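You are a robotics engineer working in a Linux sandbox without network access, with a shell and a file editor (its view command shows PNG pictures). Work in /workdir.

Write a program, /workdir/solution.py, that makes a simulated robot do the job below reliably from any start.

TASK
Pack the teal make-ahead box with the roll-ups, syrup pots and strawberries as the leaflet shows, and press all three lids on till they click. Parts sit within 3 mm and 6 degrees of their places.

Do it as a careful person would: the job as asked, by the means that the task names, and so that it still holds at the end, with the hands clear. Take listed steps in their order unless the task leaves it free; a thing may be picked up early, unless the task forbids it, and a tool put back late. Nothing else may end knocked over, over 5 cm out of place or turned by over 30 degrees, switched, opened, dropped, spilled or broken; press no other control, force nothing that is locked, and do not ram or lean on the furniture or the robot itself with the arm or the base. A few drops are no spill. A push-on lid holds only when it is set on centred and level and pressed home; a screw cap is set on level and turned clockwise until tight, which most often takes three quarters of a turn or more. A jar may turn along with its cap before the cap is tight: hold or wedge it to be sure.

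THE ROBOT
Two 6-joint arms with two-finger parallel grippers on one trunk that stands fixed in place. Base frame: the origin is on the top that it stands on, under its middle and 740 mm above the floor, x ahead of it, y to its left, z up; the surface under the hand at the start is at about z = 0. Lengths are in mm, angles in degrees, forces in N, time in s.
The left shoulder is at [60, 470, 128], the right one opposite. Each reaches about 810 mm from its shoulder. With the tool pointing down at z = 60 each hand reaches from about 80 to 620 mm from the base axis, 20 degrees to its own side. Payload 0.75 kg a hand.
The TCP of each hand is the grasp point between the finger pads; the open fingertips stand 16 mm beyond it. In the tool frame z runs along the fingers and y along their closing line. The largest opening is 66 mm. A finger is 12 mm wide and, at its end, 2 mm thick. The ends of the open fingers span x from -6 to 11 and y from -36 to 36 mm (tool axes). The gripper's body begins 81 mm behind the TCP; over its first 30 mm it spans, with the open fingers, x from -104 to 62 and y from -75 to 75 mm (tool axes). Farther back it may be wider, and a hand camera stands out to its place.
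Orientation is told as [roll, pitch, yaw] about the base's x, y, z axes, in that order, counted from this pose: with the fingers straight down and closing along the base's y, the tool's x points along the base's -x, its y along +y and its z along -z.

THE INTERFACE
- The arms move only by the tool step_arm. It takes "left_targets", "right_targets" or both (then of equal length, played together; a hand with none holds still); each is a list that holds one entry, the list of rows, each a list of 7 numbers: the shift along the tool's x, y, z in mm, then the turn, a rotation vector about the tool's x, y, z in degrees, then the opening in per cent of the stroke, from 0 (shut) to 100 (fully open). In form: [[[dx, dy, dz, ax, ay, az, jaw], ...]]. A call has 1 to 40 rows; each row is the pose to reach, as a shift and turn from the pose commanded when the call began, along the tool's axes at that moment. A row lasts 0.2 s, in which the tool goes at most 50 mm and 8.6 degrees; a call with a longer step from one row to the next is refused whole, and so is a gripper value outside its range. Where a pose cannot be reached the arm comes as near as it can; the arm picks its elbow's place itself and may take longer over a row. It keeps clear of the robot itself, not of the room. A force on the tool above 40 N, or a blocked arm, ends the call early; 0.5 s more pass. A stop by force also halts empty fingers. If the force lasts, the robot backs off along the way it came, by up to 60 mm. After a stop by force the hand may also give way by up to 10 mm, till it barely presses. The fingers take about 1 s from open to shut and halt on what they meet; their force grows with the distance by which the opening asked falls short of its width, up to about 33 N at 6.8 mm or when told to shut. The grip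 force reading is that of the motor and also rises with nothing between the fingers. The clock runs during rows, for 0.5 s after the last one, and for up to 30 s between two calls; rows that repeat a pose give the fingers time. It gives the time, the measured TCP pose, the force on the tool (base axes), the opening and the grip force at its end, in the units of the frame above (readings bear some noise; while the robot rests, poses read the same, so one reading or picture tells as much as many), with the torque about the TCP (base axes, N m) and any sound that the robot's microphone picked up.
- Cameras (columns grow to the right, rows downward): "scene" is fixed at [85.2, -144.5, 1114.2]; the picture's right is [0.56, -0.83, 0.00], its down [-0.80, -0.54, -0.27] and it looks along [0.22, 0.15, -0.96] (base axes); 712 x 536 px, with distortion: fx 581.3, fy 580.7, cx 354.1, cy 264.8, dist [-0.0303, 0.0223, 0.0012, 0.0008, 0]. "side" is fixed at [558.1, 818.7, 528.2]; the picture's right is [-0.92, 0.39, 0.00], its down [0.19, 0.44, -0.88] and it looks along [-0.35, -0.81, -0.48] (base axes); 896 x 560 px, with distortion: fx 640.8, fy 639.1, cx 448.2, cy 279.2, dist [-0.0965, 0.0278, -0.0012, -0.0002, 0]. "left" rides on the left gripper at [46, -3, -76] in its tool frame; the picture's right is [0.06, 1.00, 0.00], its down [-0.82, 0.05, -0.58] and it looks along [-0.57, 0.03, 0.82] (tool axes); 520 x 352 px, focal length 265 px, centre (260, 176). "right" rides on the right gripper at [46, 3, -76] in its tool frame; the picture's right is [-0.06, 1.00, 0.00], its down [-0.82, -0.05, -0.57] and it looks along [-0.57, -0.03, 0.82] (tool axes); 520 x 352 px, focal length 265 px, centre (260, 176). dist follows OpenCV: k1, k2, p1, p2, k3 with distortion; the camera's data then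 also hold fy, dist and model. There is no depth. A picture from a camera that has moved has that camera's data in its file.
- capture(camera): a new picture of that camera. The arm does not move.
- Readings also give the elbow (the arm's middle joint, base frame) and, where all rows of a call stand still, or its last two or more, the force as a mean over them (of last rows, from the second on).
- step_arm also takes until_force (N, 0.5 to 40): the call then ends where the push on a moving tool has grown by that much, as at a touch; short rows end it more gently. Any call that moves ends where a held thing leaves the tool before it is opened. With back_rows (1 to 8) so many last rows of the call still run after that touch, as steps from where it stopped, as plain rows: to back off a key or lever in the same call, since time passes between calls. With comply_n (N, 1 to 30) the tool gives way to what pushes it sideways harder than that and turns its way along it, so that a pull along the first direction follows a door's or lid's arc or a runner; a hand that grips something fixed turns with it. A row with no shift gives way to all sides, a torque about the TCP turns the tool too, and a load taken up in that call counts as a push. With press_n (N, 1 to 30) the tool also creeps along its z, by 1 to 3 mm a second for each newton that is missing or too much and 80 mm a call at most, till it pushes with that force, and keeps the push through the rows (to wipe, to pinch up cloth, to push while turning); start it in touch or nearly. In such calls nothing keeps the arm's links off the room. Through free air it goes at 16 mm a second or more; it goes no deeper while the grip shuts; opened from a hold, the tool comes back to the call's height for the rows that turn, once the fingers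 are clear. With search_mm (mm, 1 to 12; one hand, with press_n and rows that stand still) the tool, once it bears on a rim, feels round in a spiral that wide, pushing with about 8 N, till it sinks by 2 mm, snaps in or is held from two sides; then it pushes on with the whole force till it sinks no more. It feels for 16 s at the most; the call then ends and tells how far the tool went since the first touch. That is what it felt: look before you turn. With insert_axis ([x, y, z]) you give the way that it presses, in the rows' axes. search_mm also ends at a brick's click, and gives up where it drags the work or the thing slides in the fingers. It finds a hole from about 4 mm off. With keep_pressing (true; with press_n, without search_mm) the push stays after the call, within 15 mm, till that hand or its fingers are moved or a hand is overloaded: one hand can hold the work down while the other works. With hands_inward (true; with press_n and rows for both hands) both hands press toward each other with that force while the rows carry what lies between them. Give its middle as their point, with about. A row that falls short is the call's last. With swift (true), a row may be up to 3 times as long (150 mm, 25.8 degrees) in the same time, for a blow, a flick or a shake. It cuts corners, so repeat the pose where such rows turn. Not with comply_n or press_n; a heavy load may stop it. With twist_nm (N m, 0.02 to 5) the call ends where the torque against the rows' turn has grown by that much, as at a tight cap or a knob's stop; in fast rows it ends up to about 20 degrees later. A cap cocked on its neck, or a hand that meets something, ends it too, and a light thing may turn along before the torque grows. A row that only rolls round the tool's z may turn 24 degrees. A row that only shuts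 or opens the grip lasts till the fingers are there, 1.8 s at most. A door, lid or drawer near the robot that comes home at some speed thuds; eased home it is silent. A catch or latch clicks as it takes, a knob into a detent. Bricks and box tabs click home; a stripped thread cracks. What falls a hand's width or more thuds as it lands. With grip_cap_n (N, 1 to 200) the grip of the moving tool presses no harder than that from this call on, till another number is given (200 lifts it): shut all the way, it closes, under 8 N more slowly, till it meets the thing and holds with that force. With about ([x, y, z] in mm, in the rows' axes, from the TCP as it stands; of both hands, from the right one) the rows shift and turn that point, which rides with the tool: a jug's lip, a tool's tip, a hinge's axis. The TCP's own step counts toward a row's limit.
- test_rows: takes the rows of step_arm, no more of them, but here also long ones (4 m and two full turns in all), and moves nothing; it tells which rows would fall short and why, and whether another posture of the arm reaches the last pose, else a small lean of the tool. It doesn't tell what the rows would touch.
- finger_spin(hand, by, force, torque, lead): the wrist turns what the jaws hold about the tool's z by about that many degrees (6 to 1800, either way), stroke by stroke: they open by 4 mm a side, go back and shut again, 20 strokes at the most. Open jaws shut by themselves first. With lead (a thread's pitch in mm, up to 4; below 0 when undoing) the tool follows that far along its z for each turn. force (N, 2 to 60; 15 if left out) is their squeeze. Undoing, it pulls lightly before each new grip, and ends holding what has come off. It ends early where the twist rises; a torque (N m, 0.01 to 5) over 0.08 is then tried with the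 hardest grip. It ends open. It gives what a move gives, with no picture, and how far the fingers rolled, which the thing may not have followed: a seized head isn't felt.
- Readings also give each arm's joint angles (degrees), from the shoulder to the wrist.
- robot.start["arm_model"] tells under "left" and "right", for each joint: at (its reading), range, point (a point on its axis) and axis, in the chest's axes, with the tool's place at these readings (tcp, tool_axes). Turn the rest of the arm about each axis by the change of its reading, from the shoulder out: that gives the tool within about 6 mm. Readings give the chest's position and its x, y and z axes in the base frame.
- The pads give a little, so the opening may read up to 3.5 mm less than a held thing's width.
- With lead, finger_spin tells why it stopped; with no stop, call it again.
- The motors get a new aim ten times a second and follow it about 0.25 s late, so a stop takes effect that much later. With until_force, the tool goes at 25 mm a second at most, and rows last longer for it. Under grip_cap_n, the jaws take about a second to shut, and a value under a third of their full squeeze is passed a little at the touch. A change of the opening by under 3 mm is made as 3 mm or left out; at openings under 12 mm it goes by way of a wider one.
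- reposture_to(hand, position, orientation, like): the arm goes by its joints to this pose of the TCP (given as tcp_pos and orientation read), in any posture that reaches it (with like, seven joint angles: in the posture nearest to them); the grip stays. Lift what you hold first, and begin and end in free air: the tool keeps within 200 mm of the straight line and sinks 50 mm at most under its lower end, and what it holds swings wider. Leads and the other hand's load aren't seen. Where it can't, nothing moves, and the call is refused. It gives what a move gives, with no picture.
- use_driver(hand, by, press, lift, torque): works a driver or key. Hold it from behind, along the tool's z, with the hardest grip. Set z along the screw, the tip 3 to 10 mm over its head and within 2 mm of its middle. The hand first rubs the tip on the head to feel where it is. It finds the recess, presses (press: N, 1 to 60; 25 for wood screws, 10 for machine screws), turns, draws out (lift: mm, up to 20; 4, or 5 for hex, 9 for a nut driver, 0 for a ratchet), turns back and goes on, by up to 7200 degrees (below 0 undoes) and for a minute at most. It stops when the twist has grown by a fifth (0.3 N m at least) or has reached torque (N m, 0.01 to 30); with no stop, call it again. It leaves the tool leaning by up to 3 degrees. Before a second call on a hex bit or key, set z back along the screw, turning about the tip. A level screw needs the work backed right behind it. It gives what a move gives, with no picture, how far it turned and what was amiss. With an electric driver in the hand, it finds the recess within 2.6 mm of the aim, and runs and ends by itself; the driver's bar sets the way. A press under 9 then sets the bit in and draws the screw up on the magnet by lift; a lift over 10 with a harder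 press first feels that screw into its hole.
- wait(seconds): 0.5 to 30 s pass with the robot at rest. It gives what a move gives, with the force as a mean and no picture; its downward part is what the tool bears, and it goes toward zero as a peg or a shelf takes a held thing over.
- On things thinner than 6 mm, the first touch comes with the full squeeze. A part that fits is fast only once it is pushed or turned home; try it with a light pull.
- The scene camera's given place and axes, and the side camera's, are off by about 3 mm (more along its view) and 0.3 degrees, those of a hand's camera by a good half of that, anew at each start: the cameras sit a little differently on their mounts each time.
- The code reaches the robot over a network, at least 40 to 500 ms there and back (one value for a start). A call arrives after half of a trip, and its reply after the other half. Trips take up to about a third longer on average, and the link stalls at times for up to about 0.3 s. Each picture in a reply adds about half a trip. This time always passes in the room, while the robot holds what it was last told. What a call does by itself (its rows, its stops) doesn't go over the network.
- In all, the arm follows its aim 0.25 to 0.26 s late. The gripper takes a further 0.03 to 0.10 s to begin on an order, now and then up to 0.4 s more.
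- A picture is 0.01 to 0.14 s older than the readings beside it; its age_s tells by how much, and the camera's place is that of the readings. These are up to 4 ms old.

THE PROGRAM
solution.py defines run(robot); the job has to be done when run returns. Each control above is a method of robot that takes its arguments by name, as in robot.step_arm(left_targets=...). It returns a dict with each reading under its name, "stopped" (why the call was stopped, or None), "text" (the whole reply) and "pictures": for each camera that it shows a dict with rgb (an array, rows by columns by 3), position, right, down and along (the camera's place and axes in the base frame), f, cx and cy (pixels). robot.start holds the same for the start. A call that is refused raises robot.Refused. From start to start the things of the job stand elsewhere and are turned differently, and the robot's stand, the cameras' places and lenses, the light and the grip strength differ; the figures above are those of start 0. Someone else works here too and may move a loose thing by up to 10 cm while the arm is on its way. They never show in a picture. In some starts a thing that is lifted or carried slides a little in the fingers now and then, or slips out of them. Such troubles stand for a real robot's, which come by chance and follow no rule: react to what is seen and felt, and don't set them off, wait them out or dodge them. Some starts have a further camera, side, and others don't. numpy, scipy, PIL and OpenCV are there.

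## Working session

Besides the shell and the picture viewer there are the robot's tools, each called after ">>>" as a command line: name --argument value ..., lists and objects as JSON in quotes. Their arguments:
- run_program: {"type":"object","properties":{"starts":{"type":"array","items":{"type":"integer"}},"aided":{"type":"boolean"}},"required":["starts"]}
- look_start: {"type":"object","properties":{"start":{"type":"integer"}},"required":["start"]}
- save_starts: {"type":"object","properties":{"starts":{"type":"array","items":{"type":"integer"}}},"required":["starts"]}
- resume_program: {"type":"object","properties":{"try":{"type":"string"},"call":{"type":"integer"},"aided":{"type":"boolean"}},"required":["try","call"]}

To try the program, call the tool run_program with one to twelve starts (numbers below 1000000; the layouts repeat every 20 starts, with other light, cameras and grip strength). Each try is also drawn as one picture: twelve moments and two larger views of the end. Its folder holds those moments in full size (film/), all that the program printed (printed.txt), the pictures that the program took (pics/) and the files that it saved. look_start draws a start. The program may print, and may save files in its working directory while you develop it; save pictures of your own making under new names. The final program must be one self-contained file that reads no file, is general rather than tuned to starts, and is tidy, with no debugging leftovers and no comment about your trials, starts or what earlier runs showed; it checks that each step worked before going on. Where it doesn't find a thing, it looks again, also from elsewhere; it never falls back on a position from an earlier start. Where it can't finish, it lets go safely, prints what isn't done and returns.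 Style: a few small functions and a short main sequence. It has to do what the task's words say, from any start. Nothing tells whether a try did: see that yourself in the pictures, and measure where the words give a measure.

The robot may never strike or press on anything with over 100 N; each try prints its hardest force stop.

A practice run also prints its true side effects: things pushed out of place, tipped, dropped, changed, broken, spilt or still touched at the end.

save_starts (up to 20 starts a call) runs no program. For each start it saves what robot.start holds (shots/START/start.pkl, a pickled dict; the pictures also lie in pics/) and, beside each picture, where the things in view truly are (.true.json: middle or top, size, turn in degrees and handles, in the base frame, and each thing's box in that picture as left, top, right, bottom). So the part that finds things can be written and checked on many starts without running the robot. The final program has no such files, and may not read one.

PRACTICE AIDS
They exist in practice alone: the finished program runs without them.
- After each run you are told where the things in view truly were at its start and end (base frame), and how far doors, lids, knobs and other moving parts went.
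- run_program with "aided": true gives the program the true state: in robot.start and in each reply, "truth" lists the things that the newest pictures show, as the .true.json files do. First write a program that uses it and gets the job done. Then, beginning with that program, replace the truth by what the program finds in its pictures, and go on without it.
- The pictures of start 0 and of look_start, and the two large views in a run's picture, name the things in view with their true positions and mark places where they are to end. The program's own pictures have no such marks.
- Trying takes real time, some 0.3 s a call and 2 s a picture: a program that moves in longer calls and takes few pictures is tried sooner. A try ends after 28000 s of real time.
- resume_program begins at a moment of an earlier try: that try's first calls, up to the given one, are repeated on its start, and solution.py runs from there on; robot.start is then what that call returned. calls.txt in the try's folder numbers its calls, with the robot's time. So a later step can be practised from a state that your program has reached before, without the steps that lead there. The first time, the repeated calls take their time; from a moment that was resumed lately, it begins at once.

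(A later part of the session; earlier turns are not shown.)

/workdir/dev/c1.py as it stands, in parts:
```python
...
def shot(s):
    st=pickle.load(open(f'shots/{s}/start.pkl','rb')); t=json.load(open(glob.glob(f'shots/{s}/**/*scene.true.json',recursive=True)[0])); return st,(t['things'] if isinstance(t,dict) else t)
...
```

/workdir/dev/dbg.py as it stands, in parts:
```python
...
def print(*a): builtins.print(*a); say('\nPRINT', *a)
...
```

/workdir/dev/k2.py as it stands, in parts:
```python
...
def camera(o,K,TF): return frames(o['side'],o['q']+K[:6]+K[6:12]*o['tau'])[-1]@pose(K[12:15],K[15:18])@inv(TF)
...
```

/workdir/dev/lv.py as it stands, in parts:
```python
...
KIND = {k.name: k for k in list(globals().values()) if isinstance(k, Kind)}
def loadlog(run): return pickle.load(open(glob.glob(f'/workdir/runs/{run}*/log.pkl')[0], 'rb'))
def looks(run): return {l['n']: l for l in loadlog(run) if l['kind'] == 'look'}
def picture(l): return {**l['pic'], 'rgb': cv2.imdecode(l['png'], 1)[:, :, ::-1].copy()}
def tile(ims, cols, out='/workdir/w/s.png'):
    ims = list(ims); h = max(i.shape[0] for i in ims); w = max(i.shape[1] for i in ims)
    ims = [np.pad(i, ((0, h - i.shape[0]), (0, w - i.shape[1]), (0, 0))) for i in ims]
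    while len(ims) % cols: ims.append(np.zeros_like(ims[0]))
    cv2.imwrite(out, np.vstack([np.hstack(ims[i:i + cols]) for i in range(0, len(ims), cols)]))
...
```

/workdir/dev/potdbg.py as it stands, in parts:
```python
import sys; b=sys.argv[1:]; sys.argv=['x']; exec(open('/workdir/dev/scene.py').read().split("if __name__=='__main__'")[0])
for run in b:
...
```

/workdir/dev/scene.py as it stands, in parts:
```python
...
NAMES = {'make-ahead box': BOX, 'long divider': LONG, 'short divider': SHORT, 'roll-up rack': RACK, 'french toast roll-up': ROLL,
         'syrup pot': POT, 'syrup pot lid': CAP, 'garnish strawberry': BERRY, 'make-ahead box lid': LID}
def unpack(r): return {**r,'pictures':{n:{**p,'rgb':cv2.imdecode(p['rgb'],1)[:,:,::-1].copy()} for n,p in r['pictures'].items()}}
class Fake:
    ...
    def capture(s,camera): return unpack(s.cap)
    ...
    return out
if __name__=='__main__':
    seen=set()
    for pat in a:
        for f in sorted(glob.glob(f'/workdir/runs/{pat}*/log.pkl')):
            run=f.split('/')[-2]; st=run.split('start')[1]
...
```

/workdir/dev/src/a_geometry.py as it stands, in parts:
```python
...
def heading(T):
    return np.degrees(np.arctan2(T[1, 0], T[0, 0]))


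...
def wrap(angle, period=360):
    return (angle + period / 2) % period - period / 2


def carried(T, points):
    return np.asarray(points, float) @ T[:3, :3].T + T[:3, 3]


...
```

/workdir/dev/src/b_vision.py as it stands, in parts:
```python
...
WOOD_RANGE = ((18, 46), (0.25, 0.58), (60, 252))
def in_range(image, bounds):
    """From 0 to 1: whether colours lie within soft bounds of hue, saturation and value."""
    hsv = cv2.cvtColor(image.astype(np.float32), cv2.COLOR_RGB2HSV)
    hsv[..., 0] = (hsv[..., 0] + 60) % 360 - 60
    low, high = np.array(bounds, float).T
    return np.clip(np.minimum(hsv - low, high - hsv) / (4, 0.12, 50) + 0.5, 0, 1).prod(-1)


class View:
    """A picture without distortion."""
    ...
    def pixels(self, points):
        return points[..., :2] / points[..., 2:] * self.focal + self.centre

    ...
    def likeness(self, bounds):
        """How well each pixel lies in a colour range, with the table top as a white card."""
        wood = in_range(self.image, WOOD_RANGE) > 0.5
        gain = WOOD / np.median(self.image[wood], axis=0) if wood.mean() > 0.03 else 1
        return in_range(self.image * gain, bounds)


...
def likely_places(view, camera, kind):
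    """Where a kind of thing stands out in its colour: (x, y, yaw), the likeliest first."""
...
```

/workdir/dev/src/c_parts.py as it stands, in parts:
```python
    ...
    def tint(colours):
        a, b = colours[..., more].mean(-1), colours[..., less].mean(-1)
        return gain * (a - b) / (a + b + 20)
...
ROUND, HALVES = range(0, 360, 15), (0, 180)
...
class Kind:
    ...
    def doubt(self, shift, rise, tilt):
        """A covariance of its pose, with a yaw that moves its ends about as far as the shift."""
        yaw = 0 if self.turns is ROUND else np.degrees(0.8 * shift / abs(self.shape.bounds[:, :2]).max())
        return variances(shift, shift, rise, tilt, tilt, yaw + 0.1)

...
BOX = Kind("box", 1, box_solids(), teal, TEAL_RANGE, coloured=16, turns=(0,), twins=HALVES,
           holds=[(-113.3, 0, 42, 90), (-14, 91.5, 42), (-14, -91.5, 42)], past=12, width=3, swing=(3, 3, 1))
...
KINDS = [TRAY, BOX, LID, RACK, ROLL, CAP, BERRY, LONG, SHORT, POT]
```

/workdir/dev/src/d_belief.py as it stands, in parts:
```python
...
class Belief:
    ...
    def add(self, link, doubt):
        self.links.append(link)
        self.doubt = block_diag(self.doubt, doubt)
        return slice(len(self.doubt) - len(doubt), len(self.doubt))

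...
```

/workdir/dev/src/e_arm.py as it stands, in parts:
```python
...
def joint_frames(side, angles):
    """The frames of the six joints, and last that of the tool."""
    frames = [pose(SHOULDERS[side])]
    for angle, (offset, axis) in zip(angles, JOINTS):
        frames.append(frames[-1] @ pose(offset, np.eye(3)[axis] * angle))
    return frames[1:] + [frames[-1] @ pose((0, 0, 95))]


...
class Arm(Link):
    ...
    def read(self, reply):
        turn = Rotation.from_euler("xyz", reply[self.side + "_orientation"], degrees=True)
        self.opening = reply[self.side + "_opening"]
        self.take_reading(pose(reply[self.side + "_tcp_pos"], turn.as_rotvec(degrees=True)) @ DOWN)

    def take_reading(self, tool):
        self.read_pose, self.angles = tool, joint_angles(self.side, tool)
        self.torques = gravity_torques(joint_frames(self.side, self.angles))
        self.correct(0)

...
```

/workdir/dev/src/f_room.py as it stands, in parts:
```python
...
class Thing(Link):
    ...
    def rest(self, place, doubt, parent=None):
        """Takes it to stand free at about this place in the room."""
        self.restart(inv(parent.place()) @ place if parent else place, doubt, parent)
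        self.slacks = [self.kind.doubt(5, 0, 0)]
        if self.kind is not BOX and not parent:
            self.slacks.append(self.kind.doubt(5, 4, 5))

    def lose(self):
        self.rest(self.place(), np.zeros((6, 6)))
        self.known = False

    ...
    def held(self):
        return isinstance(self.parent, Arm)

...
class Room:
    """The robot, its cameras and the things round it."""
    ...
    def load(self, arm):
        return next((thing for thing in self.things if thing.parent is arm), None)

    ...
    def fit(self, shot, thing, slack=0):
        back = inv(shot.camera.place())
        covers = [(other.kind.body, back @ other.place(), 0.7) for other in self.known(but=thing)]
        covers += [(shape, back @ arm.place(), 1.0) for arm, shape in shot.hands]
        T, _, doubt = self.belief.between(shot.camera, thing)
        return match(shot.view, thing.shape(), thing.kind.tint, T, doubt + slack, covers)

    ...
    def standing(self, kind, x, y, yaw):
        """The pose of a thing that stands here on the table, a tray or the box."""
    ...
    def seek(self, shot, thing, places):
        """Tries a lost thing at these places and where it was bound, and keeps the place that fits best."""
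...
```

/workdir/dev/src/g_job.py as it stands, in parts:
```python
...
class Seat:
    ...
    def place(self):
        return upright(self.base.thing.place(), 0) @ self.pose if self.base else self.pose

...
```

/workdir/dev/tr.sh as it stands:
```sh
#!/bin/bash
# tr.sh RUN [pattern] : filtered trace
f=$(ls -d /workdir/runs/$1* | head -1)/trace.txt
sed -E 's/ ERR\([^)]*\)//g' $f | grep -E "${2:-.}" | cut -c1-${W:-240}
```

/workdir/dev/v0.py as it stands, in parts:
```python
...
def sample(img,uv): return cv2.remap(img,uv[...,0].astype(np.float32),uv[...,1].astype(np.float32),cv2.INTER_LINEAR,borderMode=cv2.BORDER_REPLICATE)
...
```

```bash
cd /workdir; cat > dev/potpic.py <<'EOF'
import sys; b=sys.argv[1:]; sys.argv=['x']; exec(open('/workdir/dev/scene.py').read().split("if __name__=='__main__'")[0])
ims=[]; seen=set()
for pat in b:
  for f in sorted(glob.glob(f'/workdir/runs/{pat}*/log.pkl')):
    run=f.split('/')[-2]; st=run.split('start')[1]
    if st in seen: continue
    seen.add(st)
    l=looks(run)[1]; v=View(picture(l)); P=[u['centre'] for u in l['truth'] or [] if u['name']=='syrup pot']
    if not P: continue
    c=v.pixels(carried(inv(l['cam']),np.mean(P,0))).astype(int)
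    rgb=v.image.clip(0,255).astype(np.uint8)
    im=cv2.getRectSubPix(rgb,(96,80),tuple(map(float,c)))[:,:,::-1]
    im=cv2.resize(im,None,fx=3,fy=3,interpolation=cv2.INTER_CUBIC); cv2.putText(im,st,(3,18),0,.6,(0,255,255),2); ims.append(im)
tile(ims,5)
EOF
python3 dev/potpic.py 026 025 024 023; for r in 026_start5 026_start21; do W=200 dev/tr.sh $r 'SOUGHT syrup' | grep -v "LOOK 1 " ; done
```

```text
LOOK 141 #375 left 0.8s: box; rack; roll-up; roll-up; roll-up; roll-up; long divider; short divider; syrup pot; SOUGHT syrup pot MISSING
LOOK 142 #378 scene 0.5s: SOUGHT syrup pot MISSING
LOOK 143 #381 right 0.4s: box ?? <0.33/0.52/1>; long divider; short divider; syrup pot; SOUGHT syrup pot MISSING
LOOK 144 #383 left 0.5s: box; rack; roll-up; roll-up; roll-up; long divider; short divider; SOUGHT syrup pot MISSING
LOOK 145 #385 right 0.7s: box NO <0.28/0.46/1>; roll-up; roll-up; long divider; short divider; syrup pot; SOUGHT syrup pot MISSING
LOOK 146 #387 left 0.9s: box; rack; roll-up; roll-up; roll-up; roll-up; pot lid; strawberry; long divider; short divider; syrup pot; SOUGHT syrup pot MISSING
LOOK 147 #389 right 0.2s: box ?? <0.36/0.36/0>; SOUGHT syrup pot MISSING
LOOK 148 #391 left 0.4s: box; strawberry; strawberry; SOUGHT syrup pot MISSING
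LOOK 149 #393 right 0.8s: box; rack NO <0.18/0.19/0>; roll-up; roll-up ?? <0.49/0.49/0>; roll-up; roll-up ?? <0.38/0.38/0>; pot lid; strawberry; long divider; short divider; syrup pot; SOUGHT syrup po
LOOK 150 #395 left 0.9s: box; rack; roll-up; roll-up ?? <0.47/0.47/0>; roll-up; roll-up; pot lid; strawberry; strawberry; long divider; short divider; syrup pot; syrup pot; SOUGHT syrup pot (255.4 335
LOOK 116 #304 left 0.8s: box lid; SOUGHT syrup pot MISSING
LOOK 117 #307 scene 0.5s: SOUGHT syrup pot MISSING
LOOK 118 #309 right 0.4s: SOUGHT syrup pot MISSING
LOOK 119 #311 left 0.5s: SOUGHT syrup pot MISSING
LOOK 120 #313 right 0.8s: SOUGHT syrup pot MISSING
LOOK 121 #315 left 0.8s: roll-up ?? <0.50/0.50/0>; SOUGHT syrup pot MISSING
LOOK 122 #317 right 0.2s: SOUGHT syrup pot MISSING
LOOK 123 #319 left 0.4s: SOUGHT syrup pot (260.9 334.2 4.3 | 0.0 tilt 0.0)
LOOK 137 #355 left 0.8s: SOUGHT syrup pot MISSING
LOOK 138 #358 scene 0.5s: SOUGHT syrup pot MISSING
LOOK 139 #360 right 0.4s: SOUGHT syrup pot MISSING
LOOK 140 #362 left 0.5s: SOUGHT syrup pot MISSING
LOOK 141 #364 right 0.7s: SOUGHT syrup pot MISSING
LOOK 142 #366 left 0.9s: SOUGHT syrup pot MISSING
LOOK 143 #368 right 0.2s: SOUGHT syrup pot MISSING
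LOOK 144 #370 left 0.3s: SOUGHT syrup pot MISSING
LOOK 145 #372 right 0.8s: rack NO <0.22/0.27/0>; roll-up ?? <0.49/0.49/0>; pot lid; SOUGHT syrup pot MISSING
LOOK 146 #374 left 0.9s: SOUGHT syrup pot (240.6 423.9 4.4 | 0.0 tilt 0.0)
```

View /workdir/w/s.png

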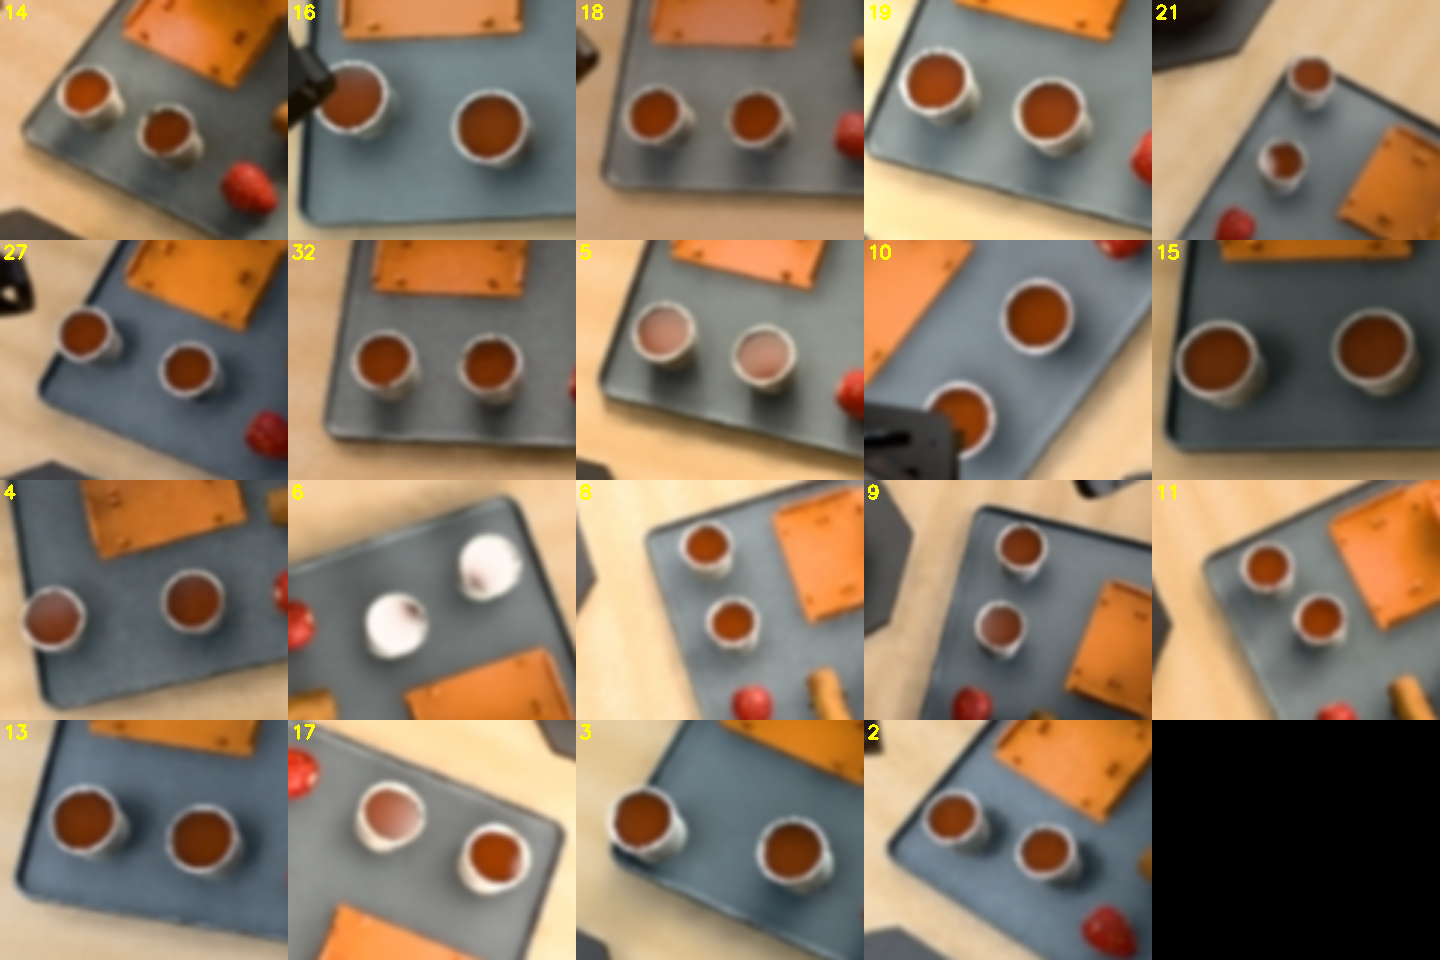

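```bash
cd /workdir; W=60 dev/tr.sh 026_start32 'SOUGHT syrup' | cut -c1-40;  python3 dev/lv.py 026_start32 $(W=60 dev/tr.sh 026_start32 'SOUGHT syrup' | grep left | awk '{print $2}' | paste -sd,) 2 1.4
```

```text
LOOK 1 #5 scene 13.2s: SOUGHT tray (360.
LOOK 116 #306 left 0.8s: SOUGHT syrup po
LOOK 117 #309 scene 0.5s: SOUGHT syrup p
LOOK 118 #311 right 0.4s: box ?? <0.48/0
LOOK 119 #313 left 0.4s: long divider ??
LOOK 120 #315 right 0.6s: rack NO <0.26/
LOOK 121 #317 left 0.8s: SOUGHT syrup po
LOOK 122 #319 right 0.2s: SOUGHT syrup p
LOOK 123 #321 left 0.2s: SOUGHT syrup po
LOOK 124 #323 right 0.7s: rack ?? <0.35/
LOOK 125 #325 left 0.7s: SOUGHT syrup po
```

View /workdir/w/s.png

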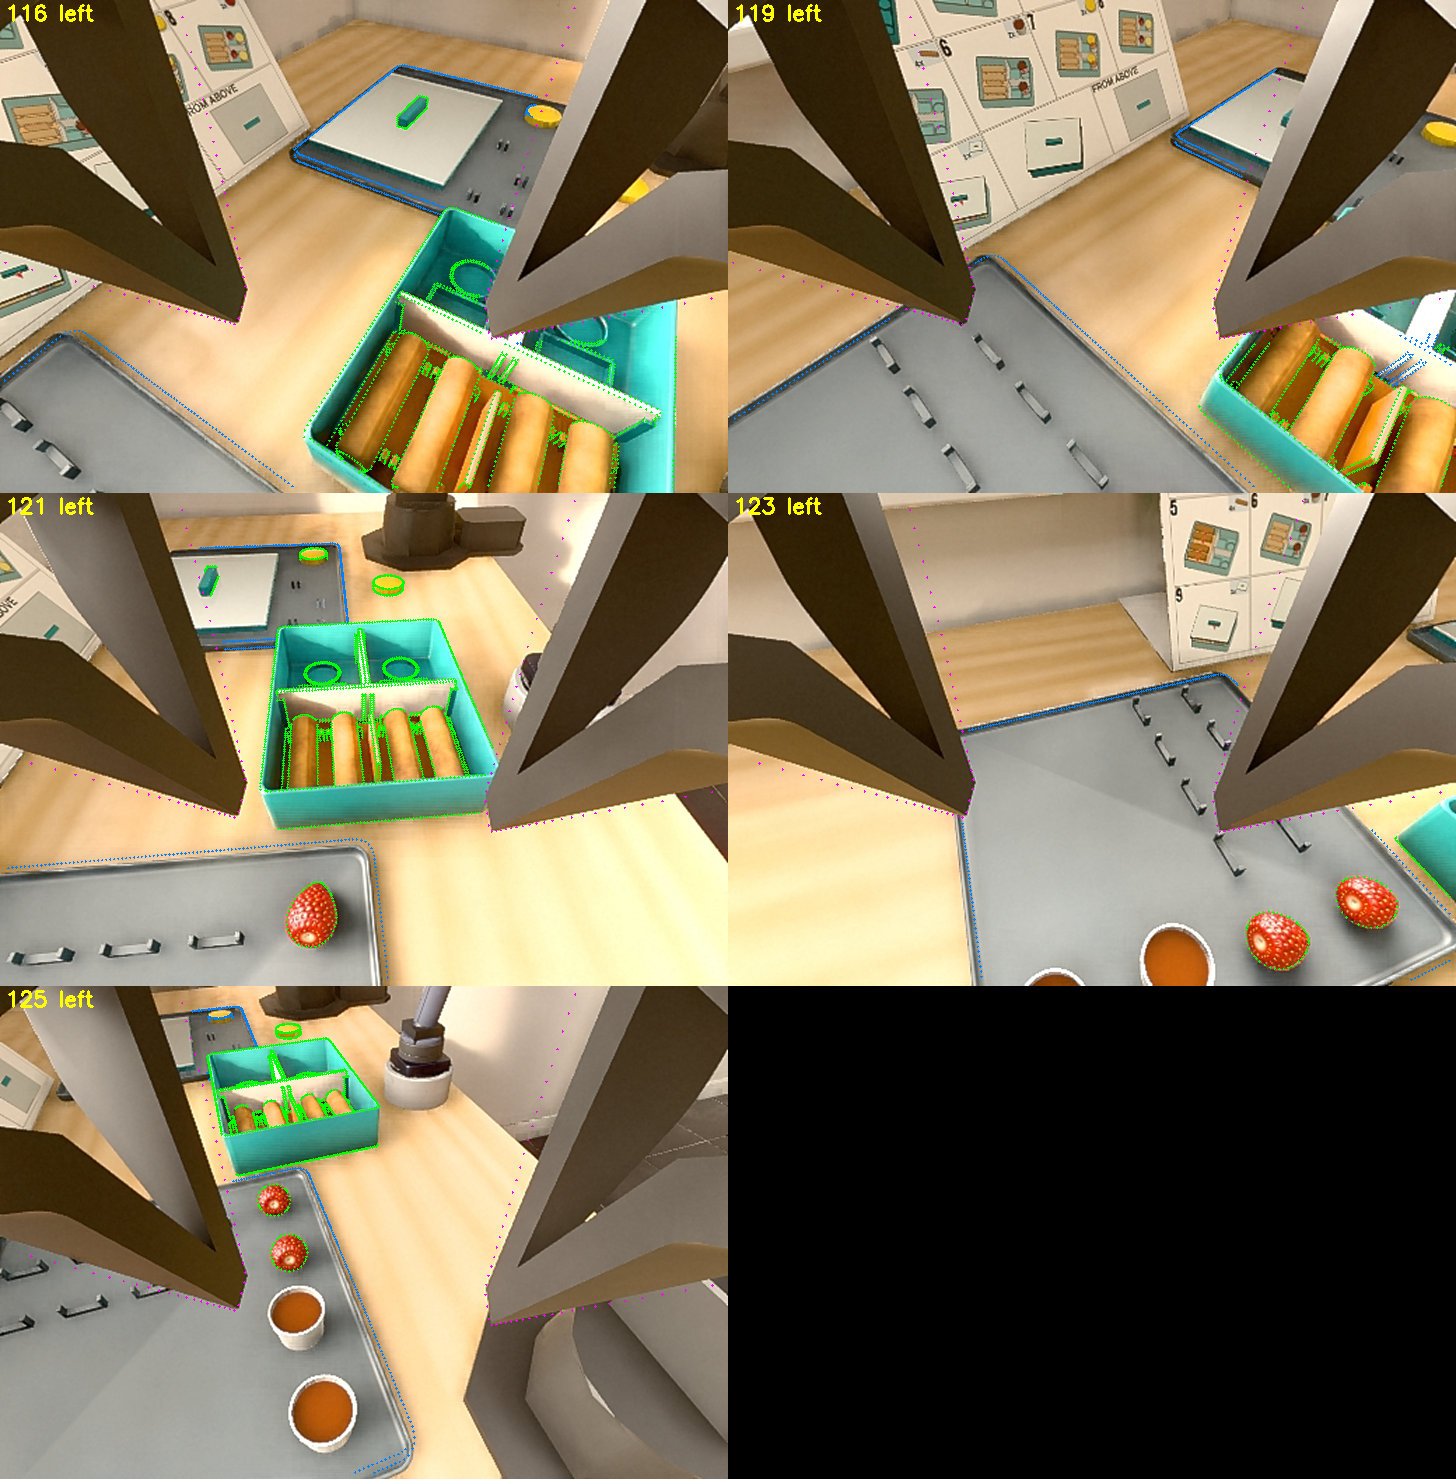

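```bash
cd /workdir; cat > dev/rebuild.py <<'EOF'
import sys; _b=sys.argv[1:]; sys.argv=['x']; exec(open('/workdir/dev/scene.py').read().split("if __name__=='__main__'")[0]); args=_b
def rebuild(log,l):
    fake=Fake(log); room=Room(fake); room.belief.doubt*=0.002
    for s,arm in room.arms.items():
        P,o,ang,err,mount=l['arms'][s]; arm.errors=err; arm.opening=o; arm.take_reading(joint_frames(s,ang)[-1]); room.cameras[s].pose=mount
    if l['name']=='scene': room.cameras['scene'].pose=l['cam']
    for n,T,side,ok in l['things']:
        t=next(t for t in room.things if t.kind.name==n and not t.known)
        t.rest(T,t.kind.doubt(1,.5,.3),room.arms[side] if side else None); t.known=True; t.ok=ok
    fake.capture=lambda camera: {'pictures':{camera:picture(l)}}
    return room
def runs(pats):
    seen=set()
    for pat in pats:
        for f in sorted(glob.glob(f'/workdir/runs/{pat}*/log.pkl')):
            run=f.split('/')[-2]; st=run.split('start')[1]
            if st not in seen: seen.add(st); yield run
def truths(l,kind): return [u for u in l['truth'] or [] if NAMES.get(u['name']) is kind]
EOF
cat > dev/p125.py <<'EOF'
exec(open('/workdir/dev/rebuild.py').read())
log=loadlog(args[0]); l=[x for x in log if x['kind']=='look' and x['n']==int(args[1])][0]
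room=rebuild(log,l); shot=room.capture(l['name']); kind=KIND[args[2]]
pot=[t for t in room.things if t.kind is kind and not t.known][0]
print([u['centre'] for u in truths(l,kind)])
for p in likely_places(shot.view,shot.camera.place(),kind)[:8]:
    pot.rest(room.standing(kind,*p),kind.doubt(5,.4,.2)); f=room.fit(shot,pot)
    print('  ',np.round(p),(f and '%.2f %.2f len %.0f'%(f.share,f.score,f.length) or '-'))
v=shot.view; wood=in_range(v.image,WOOD_RANGE)>.5; print(wood.mean(),np.median(v.image[wood],axis=0))
tile([np.dstack([v.likeness(kind.colour)*255]*3).astype(np.uint8),np.dstack([(kind.tint(v.image)-3).clip(0,3)*85]*3).astype(np.uint8)],2)
EOF
python3 dev/p125.py 026_start32 125 'syrup pot'
```

```text
[[260.0, 410.0, 21.0], [260.0, 335.0, 21.0]]
   [ -40. -420.    0.] 0.02 0.09 len 51
   [430. 192.   0.] -
   [  15. -438.    0.] 0.02 0.06 len 51
   [232.  32.   0.] 0.05 0.12 len 79
   [  50. -388.    0.] 0.02 0.09 len 80
   [140.  32.   0.] 0.11 0.13 len 70
   [  10. -368.    0.] 0.11 0.10 len 81
   [  8. -90.   0.] 0.04 0.05 len 106
0.2383304195804196 [105.74  90.84  74.24]
```

View /workdir/w/s.png

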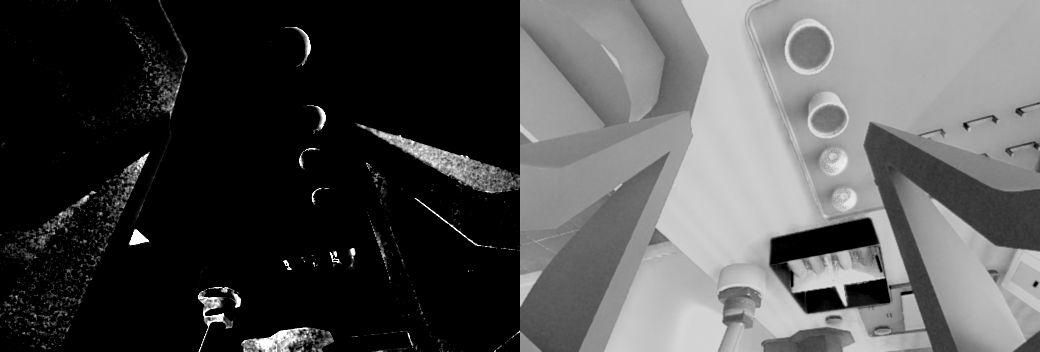

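```bash
cd /workdir; cat > dev/recall.py <<'EOF'
"""recall.py build | test : hand-camera search of things taken out of the belief"""
exec(open('/workdir/dev/rebuild.py').read())
import random, time, collections
if args[0]=='build':
    random.seed(0); cases=[]
    for run in runs(args[1:]):
        log=loadlog(run); L=[l for l in log if l['kind']=='look' and l['name']!='scene' and l['n']>9 and not any(t[2]==l['name'] for t in l['things'])]
        small=[log[0],next(l for l in log if l['kind']=='capture' and l['camera']=='scene')]
        for kind in KINDS[1:]:
            good=[]; away=[]
            for l in L:
                v=None; room=None
                for u in truths(l,kind):
                    c=carried(inv(l['cam']),u['centre']); 
                    if c[2]<1: continue
                    px=c[:2]/c[2]*265+(260,176); B=[t[1] for t in l['things'] if t[0]=='box']
                    inbox=kind is not BOX and B and (abs(carried(inv(B[0]),u['centre'])[:2])<(115,93)).all()
                    if 170<norm(c)<400 and abs(px[0]-260)<75 and 25<px[1]<290 and not inbox and u['centre'][2]<35: good.append((l,u))
                if not truths(l,kind): away.append((l,None))
            for l,u in random.sample(good,min(2,len(good)))+random.sample(away,min(1,len(away))): cases.append((run,small,l,kind.name,u))
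    pickle.dump(cases,open('/workdir/w/recall.pkl','wb')); print(collections.Counter((c[3],c[4] is None) for c in cases))
else:
    cases=pickle.load(open('/workdir/w/recall.pkl','rb')); R=collections.defaultdict(collections.Counter); bad=[]; t0=time.time()
    for a in args[1:]:
        if '=' in a: exec(a)
    only=[a for a in args[1:] if '=' not in a]
    for i,(run,small,l,name,u) in enumerate(cases):
        if only and name not in only: continue
        kind=KIND[name]; room=rebuild(small,l); mine=[t for t in room.things if t.kind is kind]
        if u:
            near=[t for t in mine if t.known and norm(t.place()[:2,3]-u['centre'][:2])<25]
            t=near[0] if near else next((t for t in mine if not t.known),None)
        else: t=mine[0]
        if t is None or t.held(): continue
        t.lose(); shot=room.capture(l['name']); room.search(shot,[t]) if hasattr(room,'search') else room.seek(shot,t,likely_places(shot.view,shot.camera.place(),kind))
        def right(u): return norm(t.place()[:2,3]-u['centre'][:2])<8 and (kind.turns is ROUND or abs(wrap(heading(t.place())-u['yaw'],360/len(kind.turns)))<15)
        r=('ok' if any(map(right,truths(l,kind))) else 'WRONG') if t.known else 'missed' if u else 'none'
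        R[name][r]+=1
        if r in('missed','WRONG'): bad.append((i,run,l['n'],name,r,t.place()[:3,3].round().tolist() if t.known else '',u and u['centre']))
    for n,c in R.items(): print(n,dict(c))
    for b in bad: print(b)
    print(time.time()-t0)
EOF
time python3 dev/recall.py build 026 025 024 023; time python3 dev/recall.py test
```

```text
Counter({('box', False): 38, ('roll-up', False): 38, ('strawberry', False): 38, ('pot lid', False): 37, ('short divider', False): 37, ('syrup pot', False): 35, ('box lid', False): 30, ('rack', False): 22, ('long divider', False): 20})
box {'missed': 30, 'ok': 3, 'WRONG': 4}
box lid {'ok': 26, 'WRONG': 4}
rack {'ok': 20, 'WRONG': 1}
roll-up {'ok': 36, 'missed': 1, 'WRONG': 1}
pot lid {'ok': 34, 'WRONG': 3}
strawberry {'ok': 31, 'WRONG': 7}
long divider {'WRONG': 18, 'ok': 2}
short divider {'ok': 29, 'missed': 1, 'WRONG': 6}
syrup pot {'ok': 30, 'missed': 3, 'WRONG': 2}
(0, '026_start14', 138, 'box', 'missed', '', [197.0, 76.0, 28.0])
(1, '026_start14', 147, 'box', 'missed', '', [197.0, 76.0, 28.0])
(11, '026_start14', 22, 'long divider', 'WRONG', [284.0, -144.0, 4.0], [283.0, -160.0, 27.0])
(16, '026_start16', 59, 'box', 'missed', '', [253.0, 82.0, 28.0])
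(17, '026_start16', 111, 'box', 'missed', '', [252.0, 83.0, 28.0])
(30, '026_start18', 109, 'box', 'missed', '', [195.0, 74.0, 28.0])
(31, '026_start18', 97, 'box', 'missed', '', [195.0, 74.0, 28.0])
(39, '026_start18', 22, 'long divider', 'WRONG', [163.0, -192.0, 0.0], [162.0, -201.0, 23.0])
(41, '026_start18', 24, 'short divider', 'missed', '', [243.0, -125.0, 27.0])
(42, '026_start19', 124, 'box', 'missed', '', [187.0, 4.0, 28.0])
(43, '026_start19', 104, 'box', 'missed', '', [187.0, 4.0, 28.0])
(44, '026_start19', 206, 'box lid', 'WRONG', [425.0, -313.0, 4.0], [415.0, -315.0, 18.0])
(45, '026_start19', 168, 'box lid', 'WRONG', [427.0, -312.0, 4.0], [415.0, -315.0, 18.0])
(49, '026_start19', 154, 'pot lid', 'WRONG', [104.0, -339.0, -0.0], [94.0, -338.0, 5.0])
(50, '026_start19', 167, 'pot lid', 'WRONG', [265.0, -426.0, 4.0], [255.0, -425.0, 9.0])
(51, '026_start19', 45, 'strawberry', 'WRONG', [261.0, 196.0, 6.0], [253.0, 185.0, 21.0])
(53, '026_start19', 22, 'long divider', 'WRONG', [294.0, -242.0, 4.0], [283.0, -260.0, 27.0])
(54, '026_start19', 22, 'short divider', 'WRONG', [253.0, -224.0, 4.0], [243.0, -225.0, 27.0])
(55, '026_start19', 35, 'short divider', 'WRONG', [253.0, -224.0, 4.0], [243.0, -225.0, 27.0])
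(58, '026_start21', 50, 'box', 'missed', '', [192.0, 1.0, 28.0])
(59, '026_start21', 113, 'box', 'missed', '', [192.0, 1.0, 28.0])
(69, '026_start21', 25, 'long divider', 'WRONG', [139.0, -262.0, 0.0], [130.0, -268.0, 23.0])
(71, '026_start21', 26, 'short divider', 'WRONG', [245.0, -205.0, 4.0], [243.0, -225.0, 27.0])
(75, '026_start27', 45, 'box', 'missed', '', [200.0, 70.0, 28.0])
(84, '026_start27', 20, 'long divider', 'WRONG', [279.0, -174.0, 4.0], [283.0, -160.0, 27.0])
(85, '026_start27', 22, 'long divider', 'WRONG', [279.0, -145.0, 4.0], [283.0, -160.0, 27.0])
(89, '026_start32', 102, 'box', 'missed', '', [196.0, -3.0, 28.0])
(90, '026_start32', 62, 'box', 'missed', '', [196.0, -3.0, 28.0])
(98, '026_start32', 22, 'long divider', 'WRONG', [283.0, -248.0, 4.0], [283.0, -260.0, 27.0])
(101, '026_start32', 125, 'syrup pot', 'missed', '', [260.0, 410.0, 21.0])
(102, '026_start32', 125, 'syrup pot', 'missed', '', [260.0, 335.0, 21.0])
(103, '026_start5', 227, 'box', 'missed', '', [197.0, 10.0, 28.0])
(104, '026_start5', 61, 'box', 'WRONG', [194.0, 33.0, -0.0], [199.0, 7.0, 28.0])
(108, '026_start5', 52, 'roll-up', 'missed', '', [486.0, 255.0, 22.0])
(112, '026_start5', 45, 'strawberry', 'WRONG', [250.0, 194.0, 6.0], [253.0, 185.0, 21.0])
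(113, '026_start5', 151, 'strawberry', 'WRONG', [246.0, 261.0, 6.0], [253.0, 260.0, 21.0])
(114, '026_start5', 22, 'long divider', 'WRONG', [280.0, -247.0, 4.0], [283.0, -260.0, 27.0])
(119, '025_start10', 40, 'box', 'missed', '', [201.0, 35.0, 28.0])
(120, '025_start10', 47, 'box', 'missed', '', [201.0, 35.0, 28.0])
(130, '025_start10', 22, 'long divider', 'WRONG', [278.0, -203.0, 4.0], [283.0, -210.0, 27.0])
(146, '025_start15', 22, 'long divider', 'WRONG', [290.0, -250.0, 4.0], [283.0, -260.0, 27.0])
(151, '025_start4', 44, 'box', 'missed', '', [188.0, 2.0, 28.0])
(152, '025_start4', 114, 'box', 'missed', '', [188.0, 2.0, 28.0])
(153, '025_start4', 173, 'box lid', 'WRONG', [424.0, -311.0, 4.0], [415.0, -315.0, 18.0])
(154, '025_start4', 172, 'box lid', 'WRONG', [424.0, -311.0, 4.0], [415.0, -315.0, 18.0])
(156, '025_start4', 48, 'roll-up', 'WRONG', [489.0, 232.0, 22.0], [484.0, 225.0, 22.0])
(159, '025_start4', 172, 'pot lid', 'WRONG', [263.0, -423.0, 4.0], [255.0, -425.0, 9.0])
(161, '025_start4', 45, 'strawberry', 'WRONG', [259.0, 198.0, 6.0], [253.0, 185.0, 21.0])
(162, '025_start4', 22, 'long divider', 'WRONG', [292.0, -242.0, 4.0], [283.0, -260.0, 27.0])
(163, '025_start4', 35, 'short divider', 'WRONG', [251.0, -216.0, 4.0], [243.0, -225.0, 27.0])
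(164, '025_start4', 22, 'short divider', 'WRONG', [252.0, -222.0, 4.0], [243.0, -225.0, 27.0])
(167, '025_start6', 77, 'box', 'WRONG', [166.0, 221.0, 0.0], [197.0, -3.0, 28.0])
(168, '025_start6', 40, 'box', 'missed', '', [197.0, -3.0, 28.0])
(178, '025_start6', 22, 'long divider', 'WRONG', [94.0, -227.0, 0.0], [112.0, -264.0, 23.0])
(182, '025_start8', 206, 'box', 'missed', '', [187.0, 6.0, 28.0])
(183, '025_start8', 115, 'box', 'missed', '', [188.0, 6.0, 28.0])
(186, '025_start8', 48, 'rack', 'WRONG', [418.0, 381.0, 4.0], [410.0, 380.0, 24.0])
(192, '025_start8', 20, 'strawberry', 'WRONG', [262.0, 186.0, 6.0], [253.0, 185.0, 21.0])
(193, '025_start8', 22, 'long divider', 'WRONG', [289.0, -254.0, 4.0], [283.0, -260.0, 27.0])
(196, '025_start8', 119, 'syrup pot', 'WRONG', [268.0, 411.0, 4.0], [260.0, 335.0, 21.0])
(197, '025_start8', 119, 'syrup pot', 'WRONG', [268.0, 411.0, 4.0], [260.0, 410.0, 21.0])
(198, '025_start9', 210, 'box', 'missed', '', [197.0, 83.0, 28.0])
(199, '025_start9', 160, 'box', 'missed', '', [197.0, 82.0, 28.0])
(209, '025_start9', 22, 'long divider', 'WRONG', [281.0, -139.0, 4.0], [283.0, -160.0, 27.0])
(210, '025_start9', 35, 'short divider', 'WRONG', [241.0, -117.0, 4.0], [243.0, -125.0, 27.0])
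(214, '024_start11', 120, 'box', 'missed', '', [193.0, 5.0, 28.0])
(215, '024_start11', 66, 'box', 'WRONG', [194.0, 30.0, -0.0], [193.0, 5.0, 28.0])
(230, '024_start13', 73, 'box', 'missed', '', [195.0, 9.0, 28.0])
(231, '024_start13', 184, 'box', 'missed', '', [195.0, 10.0, 28.0])
(241, '024_start13', 45, 'strawberry', 'WRONG', [253.0, 192.0, 6.0], [253.0, 185.0, 21.0])
(242, '024_start13', 22, 'long divider', 'WRONG', [282.0, -246.0, 4.0], [283.0, -260.0, 27.0])
(247, '024_start17', 126, 'box', 'missed', '', [195.0, 6.0, 28.0])
(256, '024_start17', 45, 'strawberry', 'WRONG', [256.0, 195.0, 6.0], [253.0, 185.0, 21.0])
(258, '024_start17', 22, 'long divider', 'WRONG', [207.0, -260.0, 0.0], [205.0, -293.0, 23.0])
(262, '024_start17', 113, 'syrup pot', 'missed', '', [260.0, 335.0, 21.0])
(263, '024_start3', 47, 'box', 'missed', '', [192.0, -8.0, 28.0])
(264, '024_start3', 200, 'box', 'missed', '', [192.0, -7.0, 28.0])
(275, '024_start3', 22, 'long divider', 'WRONG', [286.0, -238.0, 4.0], [283.0, -260.0, 27.0])
(280, '023_start2', 58, 'box', 'WRONG', [194.0, 278.0, -0.0], [189.0, 73.0, 28.0])
(281, '023_start2', 165, 'box', 'missed', '', [190.0, 75.0, 28.0])
(290, '023_start2', 22, 'long divider', 'WRONG', [289.0, -143.0, 4.0], [283.0, -160.0, 27.0])
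205.7895543575287
real	0m6.929s
user	0m4.362s
sys	0m0.827s

real	3m26.740s
user	4m16.343s
sys	0m0.905s
```

```bash
cd /workdir; W=100 dev/tr.sh 026_start14 'PRINT|^-- fill|CHECK' | head -70
```

```text
-- fill box
CHECK box False offset [150.54   0.42   0.23] tries 0 rel [-10.9 150.1   0.2  -0.1   0.    0.2]
CHECK box True offset [1.13 0.19 0.12] tries 1 rel [ 1.1  0.1 -0.1  0.   0.1  0.1]
-- fill long divider
CHECK long divider False offset [246.45   0.59  89.99] tries 0 rel [  88.3 -230.1    0.6   -0.    -0
PRINT Setback: the long divider does not go in
CHECK long divider True offset [0.85 1.06 0.37] tries 2 rel [ -0.7  -0.5   0.6  -0.5   0.4 180. ] TR
-- fill short divider
CHECK short divider False offset [140.16   0.62   0.34] tries 0 rel [132.2  46.6   0.6   0.   -0.  1
PRINT Setback: the short divider does not go in
CHECK short divider True offset [1.3  1.11 0.43] tries 2 rel [   1.2   -0.4    0.8    0.5    0.4 -17
-- fill rack
CHECK rack False offset [408.79   0.33   1.25] tries 0 rel [-344.1  220.7    0.3   -0.    -0.1  178.
CHECK rack True offset [0.6  0.47 0.38] tries 1 rel [   0.3    0.5   -0.     0.5    0.2 -179.8] TRUE
-- fill roll-up
CHECK roll-up False offset [268.77   2.69   1.49] tries 0 rel [ 192.1 -188.     2.6    0.     0.1   
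CHECK roll-up False offset [2.88 1.99 0.61] tries 1 rel [-2.4  1.6  1.5  0.  -0.6 -0.1] TRUE in box 
CHECK roll-up True offset [1.16 0.49 0.57] tries 2 rel [0.3 1.1 0.2 0.  0.4 0.4] TRUE in box (-53.2 
-- fill roll-up
CHECK roll-up False offset [223.32   2.6    1.25] tries 0 rel [ 190.7 -116.2    2.6   -0.     0.    
CHECK roll-up True offset [2.02 1.3  0.29] tries 1 rel [-0.4 -2.   1.1 -0.  -0.2  0.2] TRUE in box (
-- fill roll-up
CHECK roll-up False offset [322.81   3.     1.31] tries 0 rel [ 189.  -261.7    3.    -0.    -0.    
CHECK roll-up True offset [1.27 0.32 0.02] tries 1 rel [-1.1  0.6  0.3  0.  -0.   0. ] TRUE in box (
-- fill roll-up
CHECK roll-up False offset [325.46   3.05   1.35] tries 0 rel [ 187.3 -266.2    3.     0.     0.1   
CHECK roll-up True offset [0.67 0.77 0.35] tries 1 rel [-0.   0.7  0.5  0.  -0.3 -0. ] TRUE in box (
-- fill syrup pot
CHECK syrup pot False offset [516.44   0.12   0.04] tries 0 rel [-515.8   25.     0.1   -0.    -0.  
CHECK syrup pot True offset [0.79 0.91 0.48] tries 1 rel [ 0.   0.8  0.7  0.3  0.4 15. ] TRUE in box
-- fill syrup pot
CHECK syrup pot False offset [456.31   0.19   0.03] tries 0 rel [-440.9  117.4    0.2    0.    -0.  
CHECK syrup pot True offset [0.55 1.13 0.44] tries 1 rel [ 0.   0.5  0.9  0.3 -0.4 29.9] TRUE in box
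-- fill pot lid
CHECK pot lid False offset [295.98 -31.4    0.06] tries 0 rel [ 180.6 -234.5  -31.4    0.    -0.1   
CHECK pot lid True offset [0.09 1.35 0.26] tries 1 rel [ 0.  -0.1  1.2  0.1  0.2 75. ] TRUE in box (
-- fill pot lid
CHECK pot lid False offset [332.7  -26.46   0.1 ] tries 0 rel [323.8 -76.4 -26.5  -0.   -0.1  59.1]
CHECK pot lid True offset [0.15 1.18 0.32] tries 1 rel [  0.1  -0.1   1.    0.3   0.2 104.8] TRUE in
-- fill strawberry
CHECK strawberry False offset [244.74   1.53  89.98] tries 0 rel [ 13.7 244.4   1.5   0.1   0.  -90.
CHECK strawberry True offset [1.6  0.38 0.98] tries 1 rel [-1.4 -0.9  0.3  0.1  0.3  0.9] TRUE in bo
-- fill strawberry
CHECK strawberry False offset [336.66   1.21  90.13] tries 0 rel [108.7 318.6   1.2   0.1   0.1 -90.
PRINT Setback: stopped in row 6 (left hand): the held thing left the tool; the commanded pose is now
CHECK strawberry False offset [336.67   1.74 129.18] tries 1 rel [ 107.2  319.1    1.7   -0.    -0. 
CHECK strawberry True offset [1.04 0.24 0.31] tries 2 rel [ 0.4  1.   0.2 -0.1 -0.2 -0.2] TRUE in bo
-- fill box lid
CHECK box lid False offset [363.82 -44.87   1.34] tries 0 rel [296.4 210.9 -44.9  -0.1  -0.1 178.7]
PRINT Setback: stopped in row 5 (right hand): the held thing left the tool; the commanded pose is no
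CHECK box lid False offset [363.45 -44.82   0.75] tries 1 rel [296.9 209.7 -44.9  -0.1  -0.  179.3] 
CHECK box lid True offset [0.54 0.24 0.55] tries 2 rel [ -0.2  -0.5  -0.1   0.8   0.4 180. ] TRUE in
PRINT The box is packed and its three lids have clicked.
```

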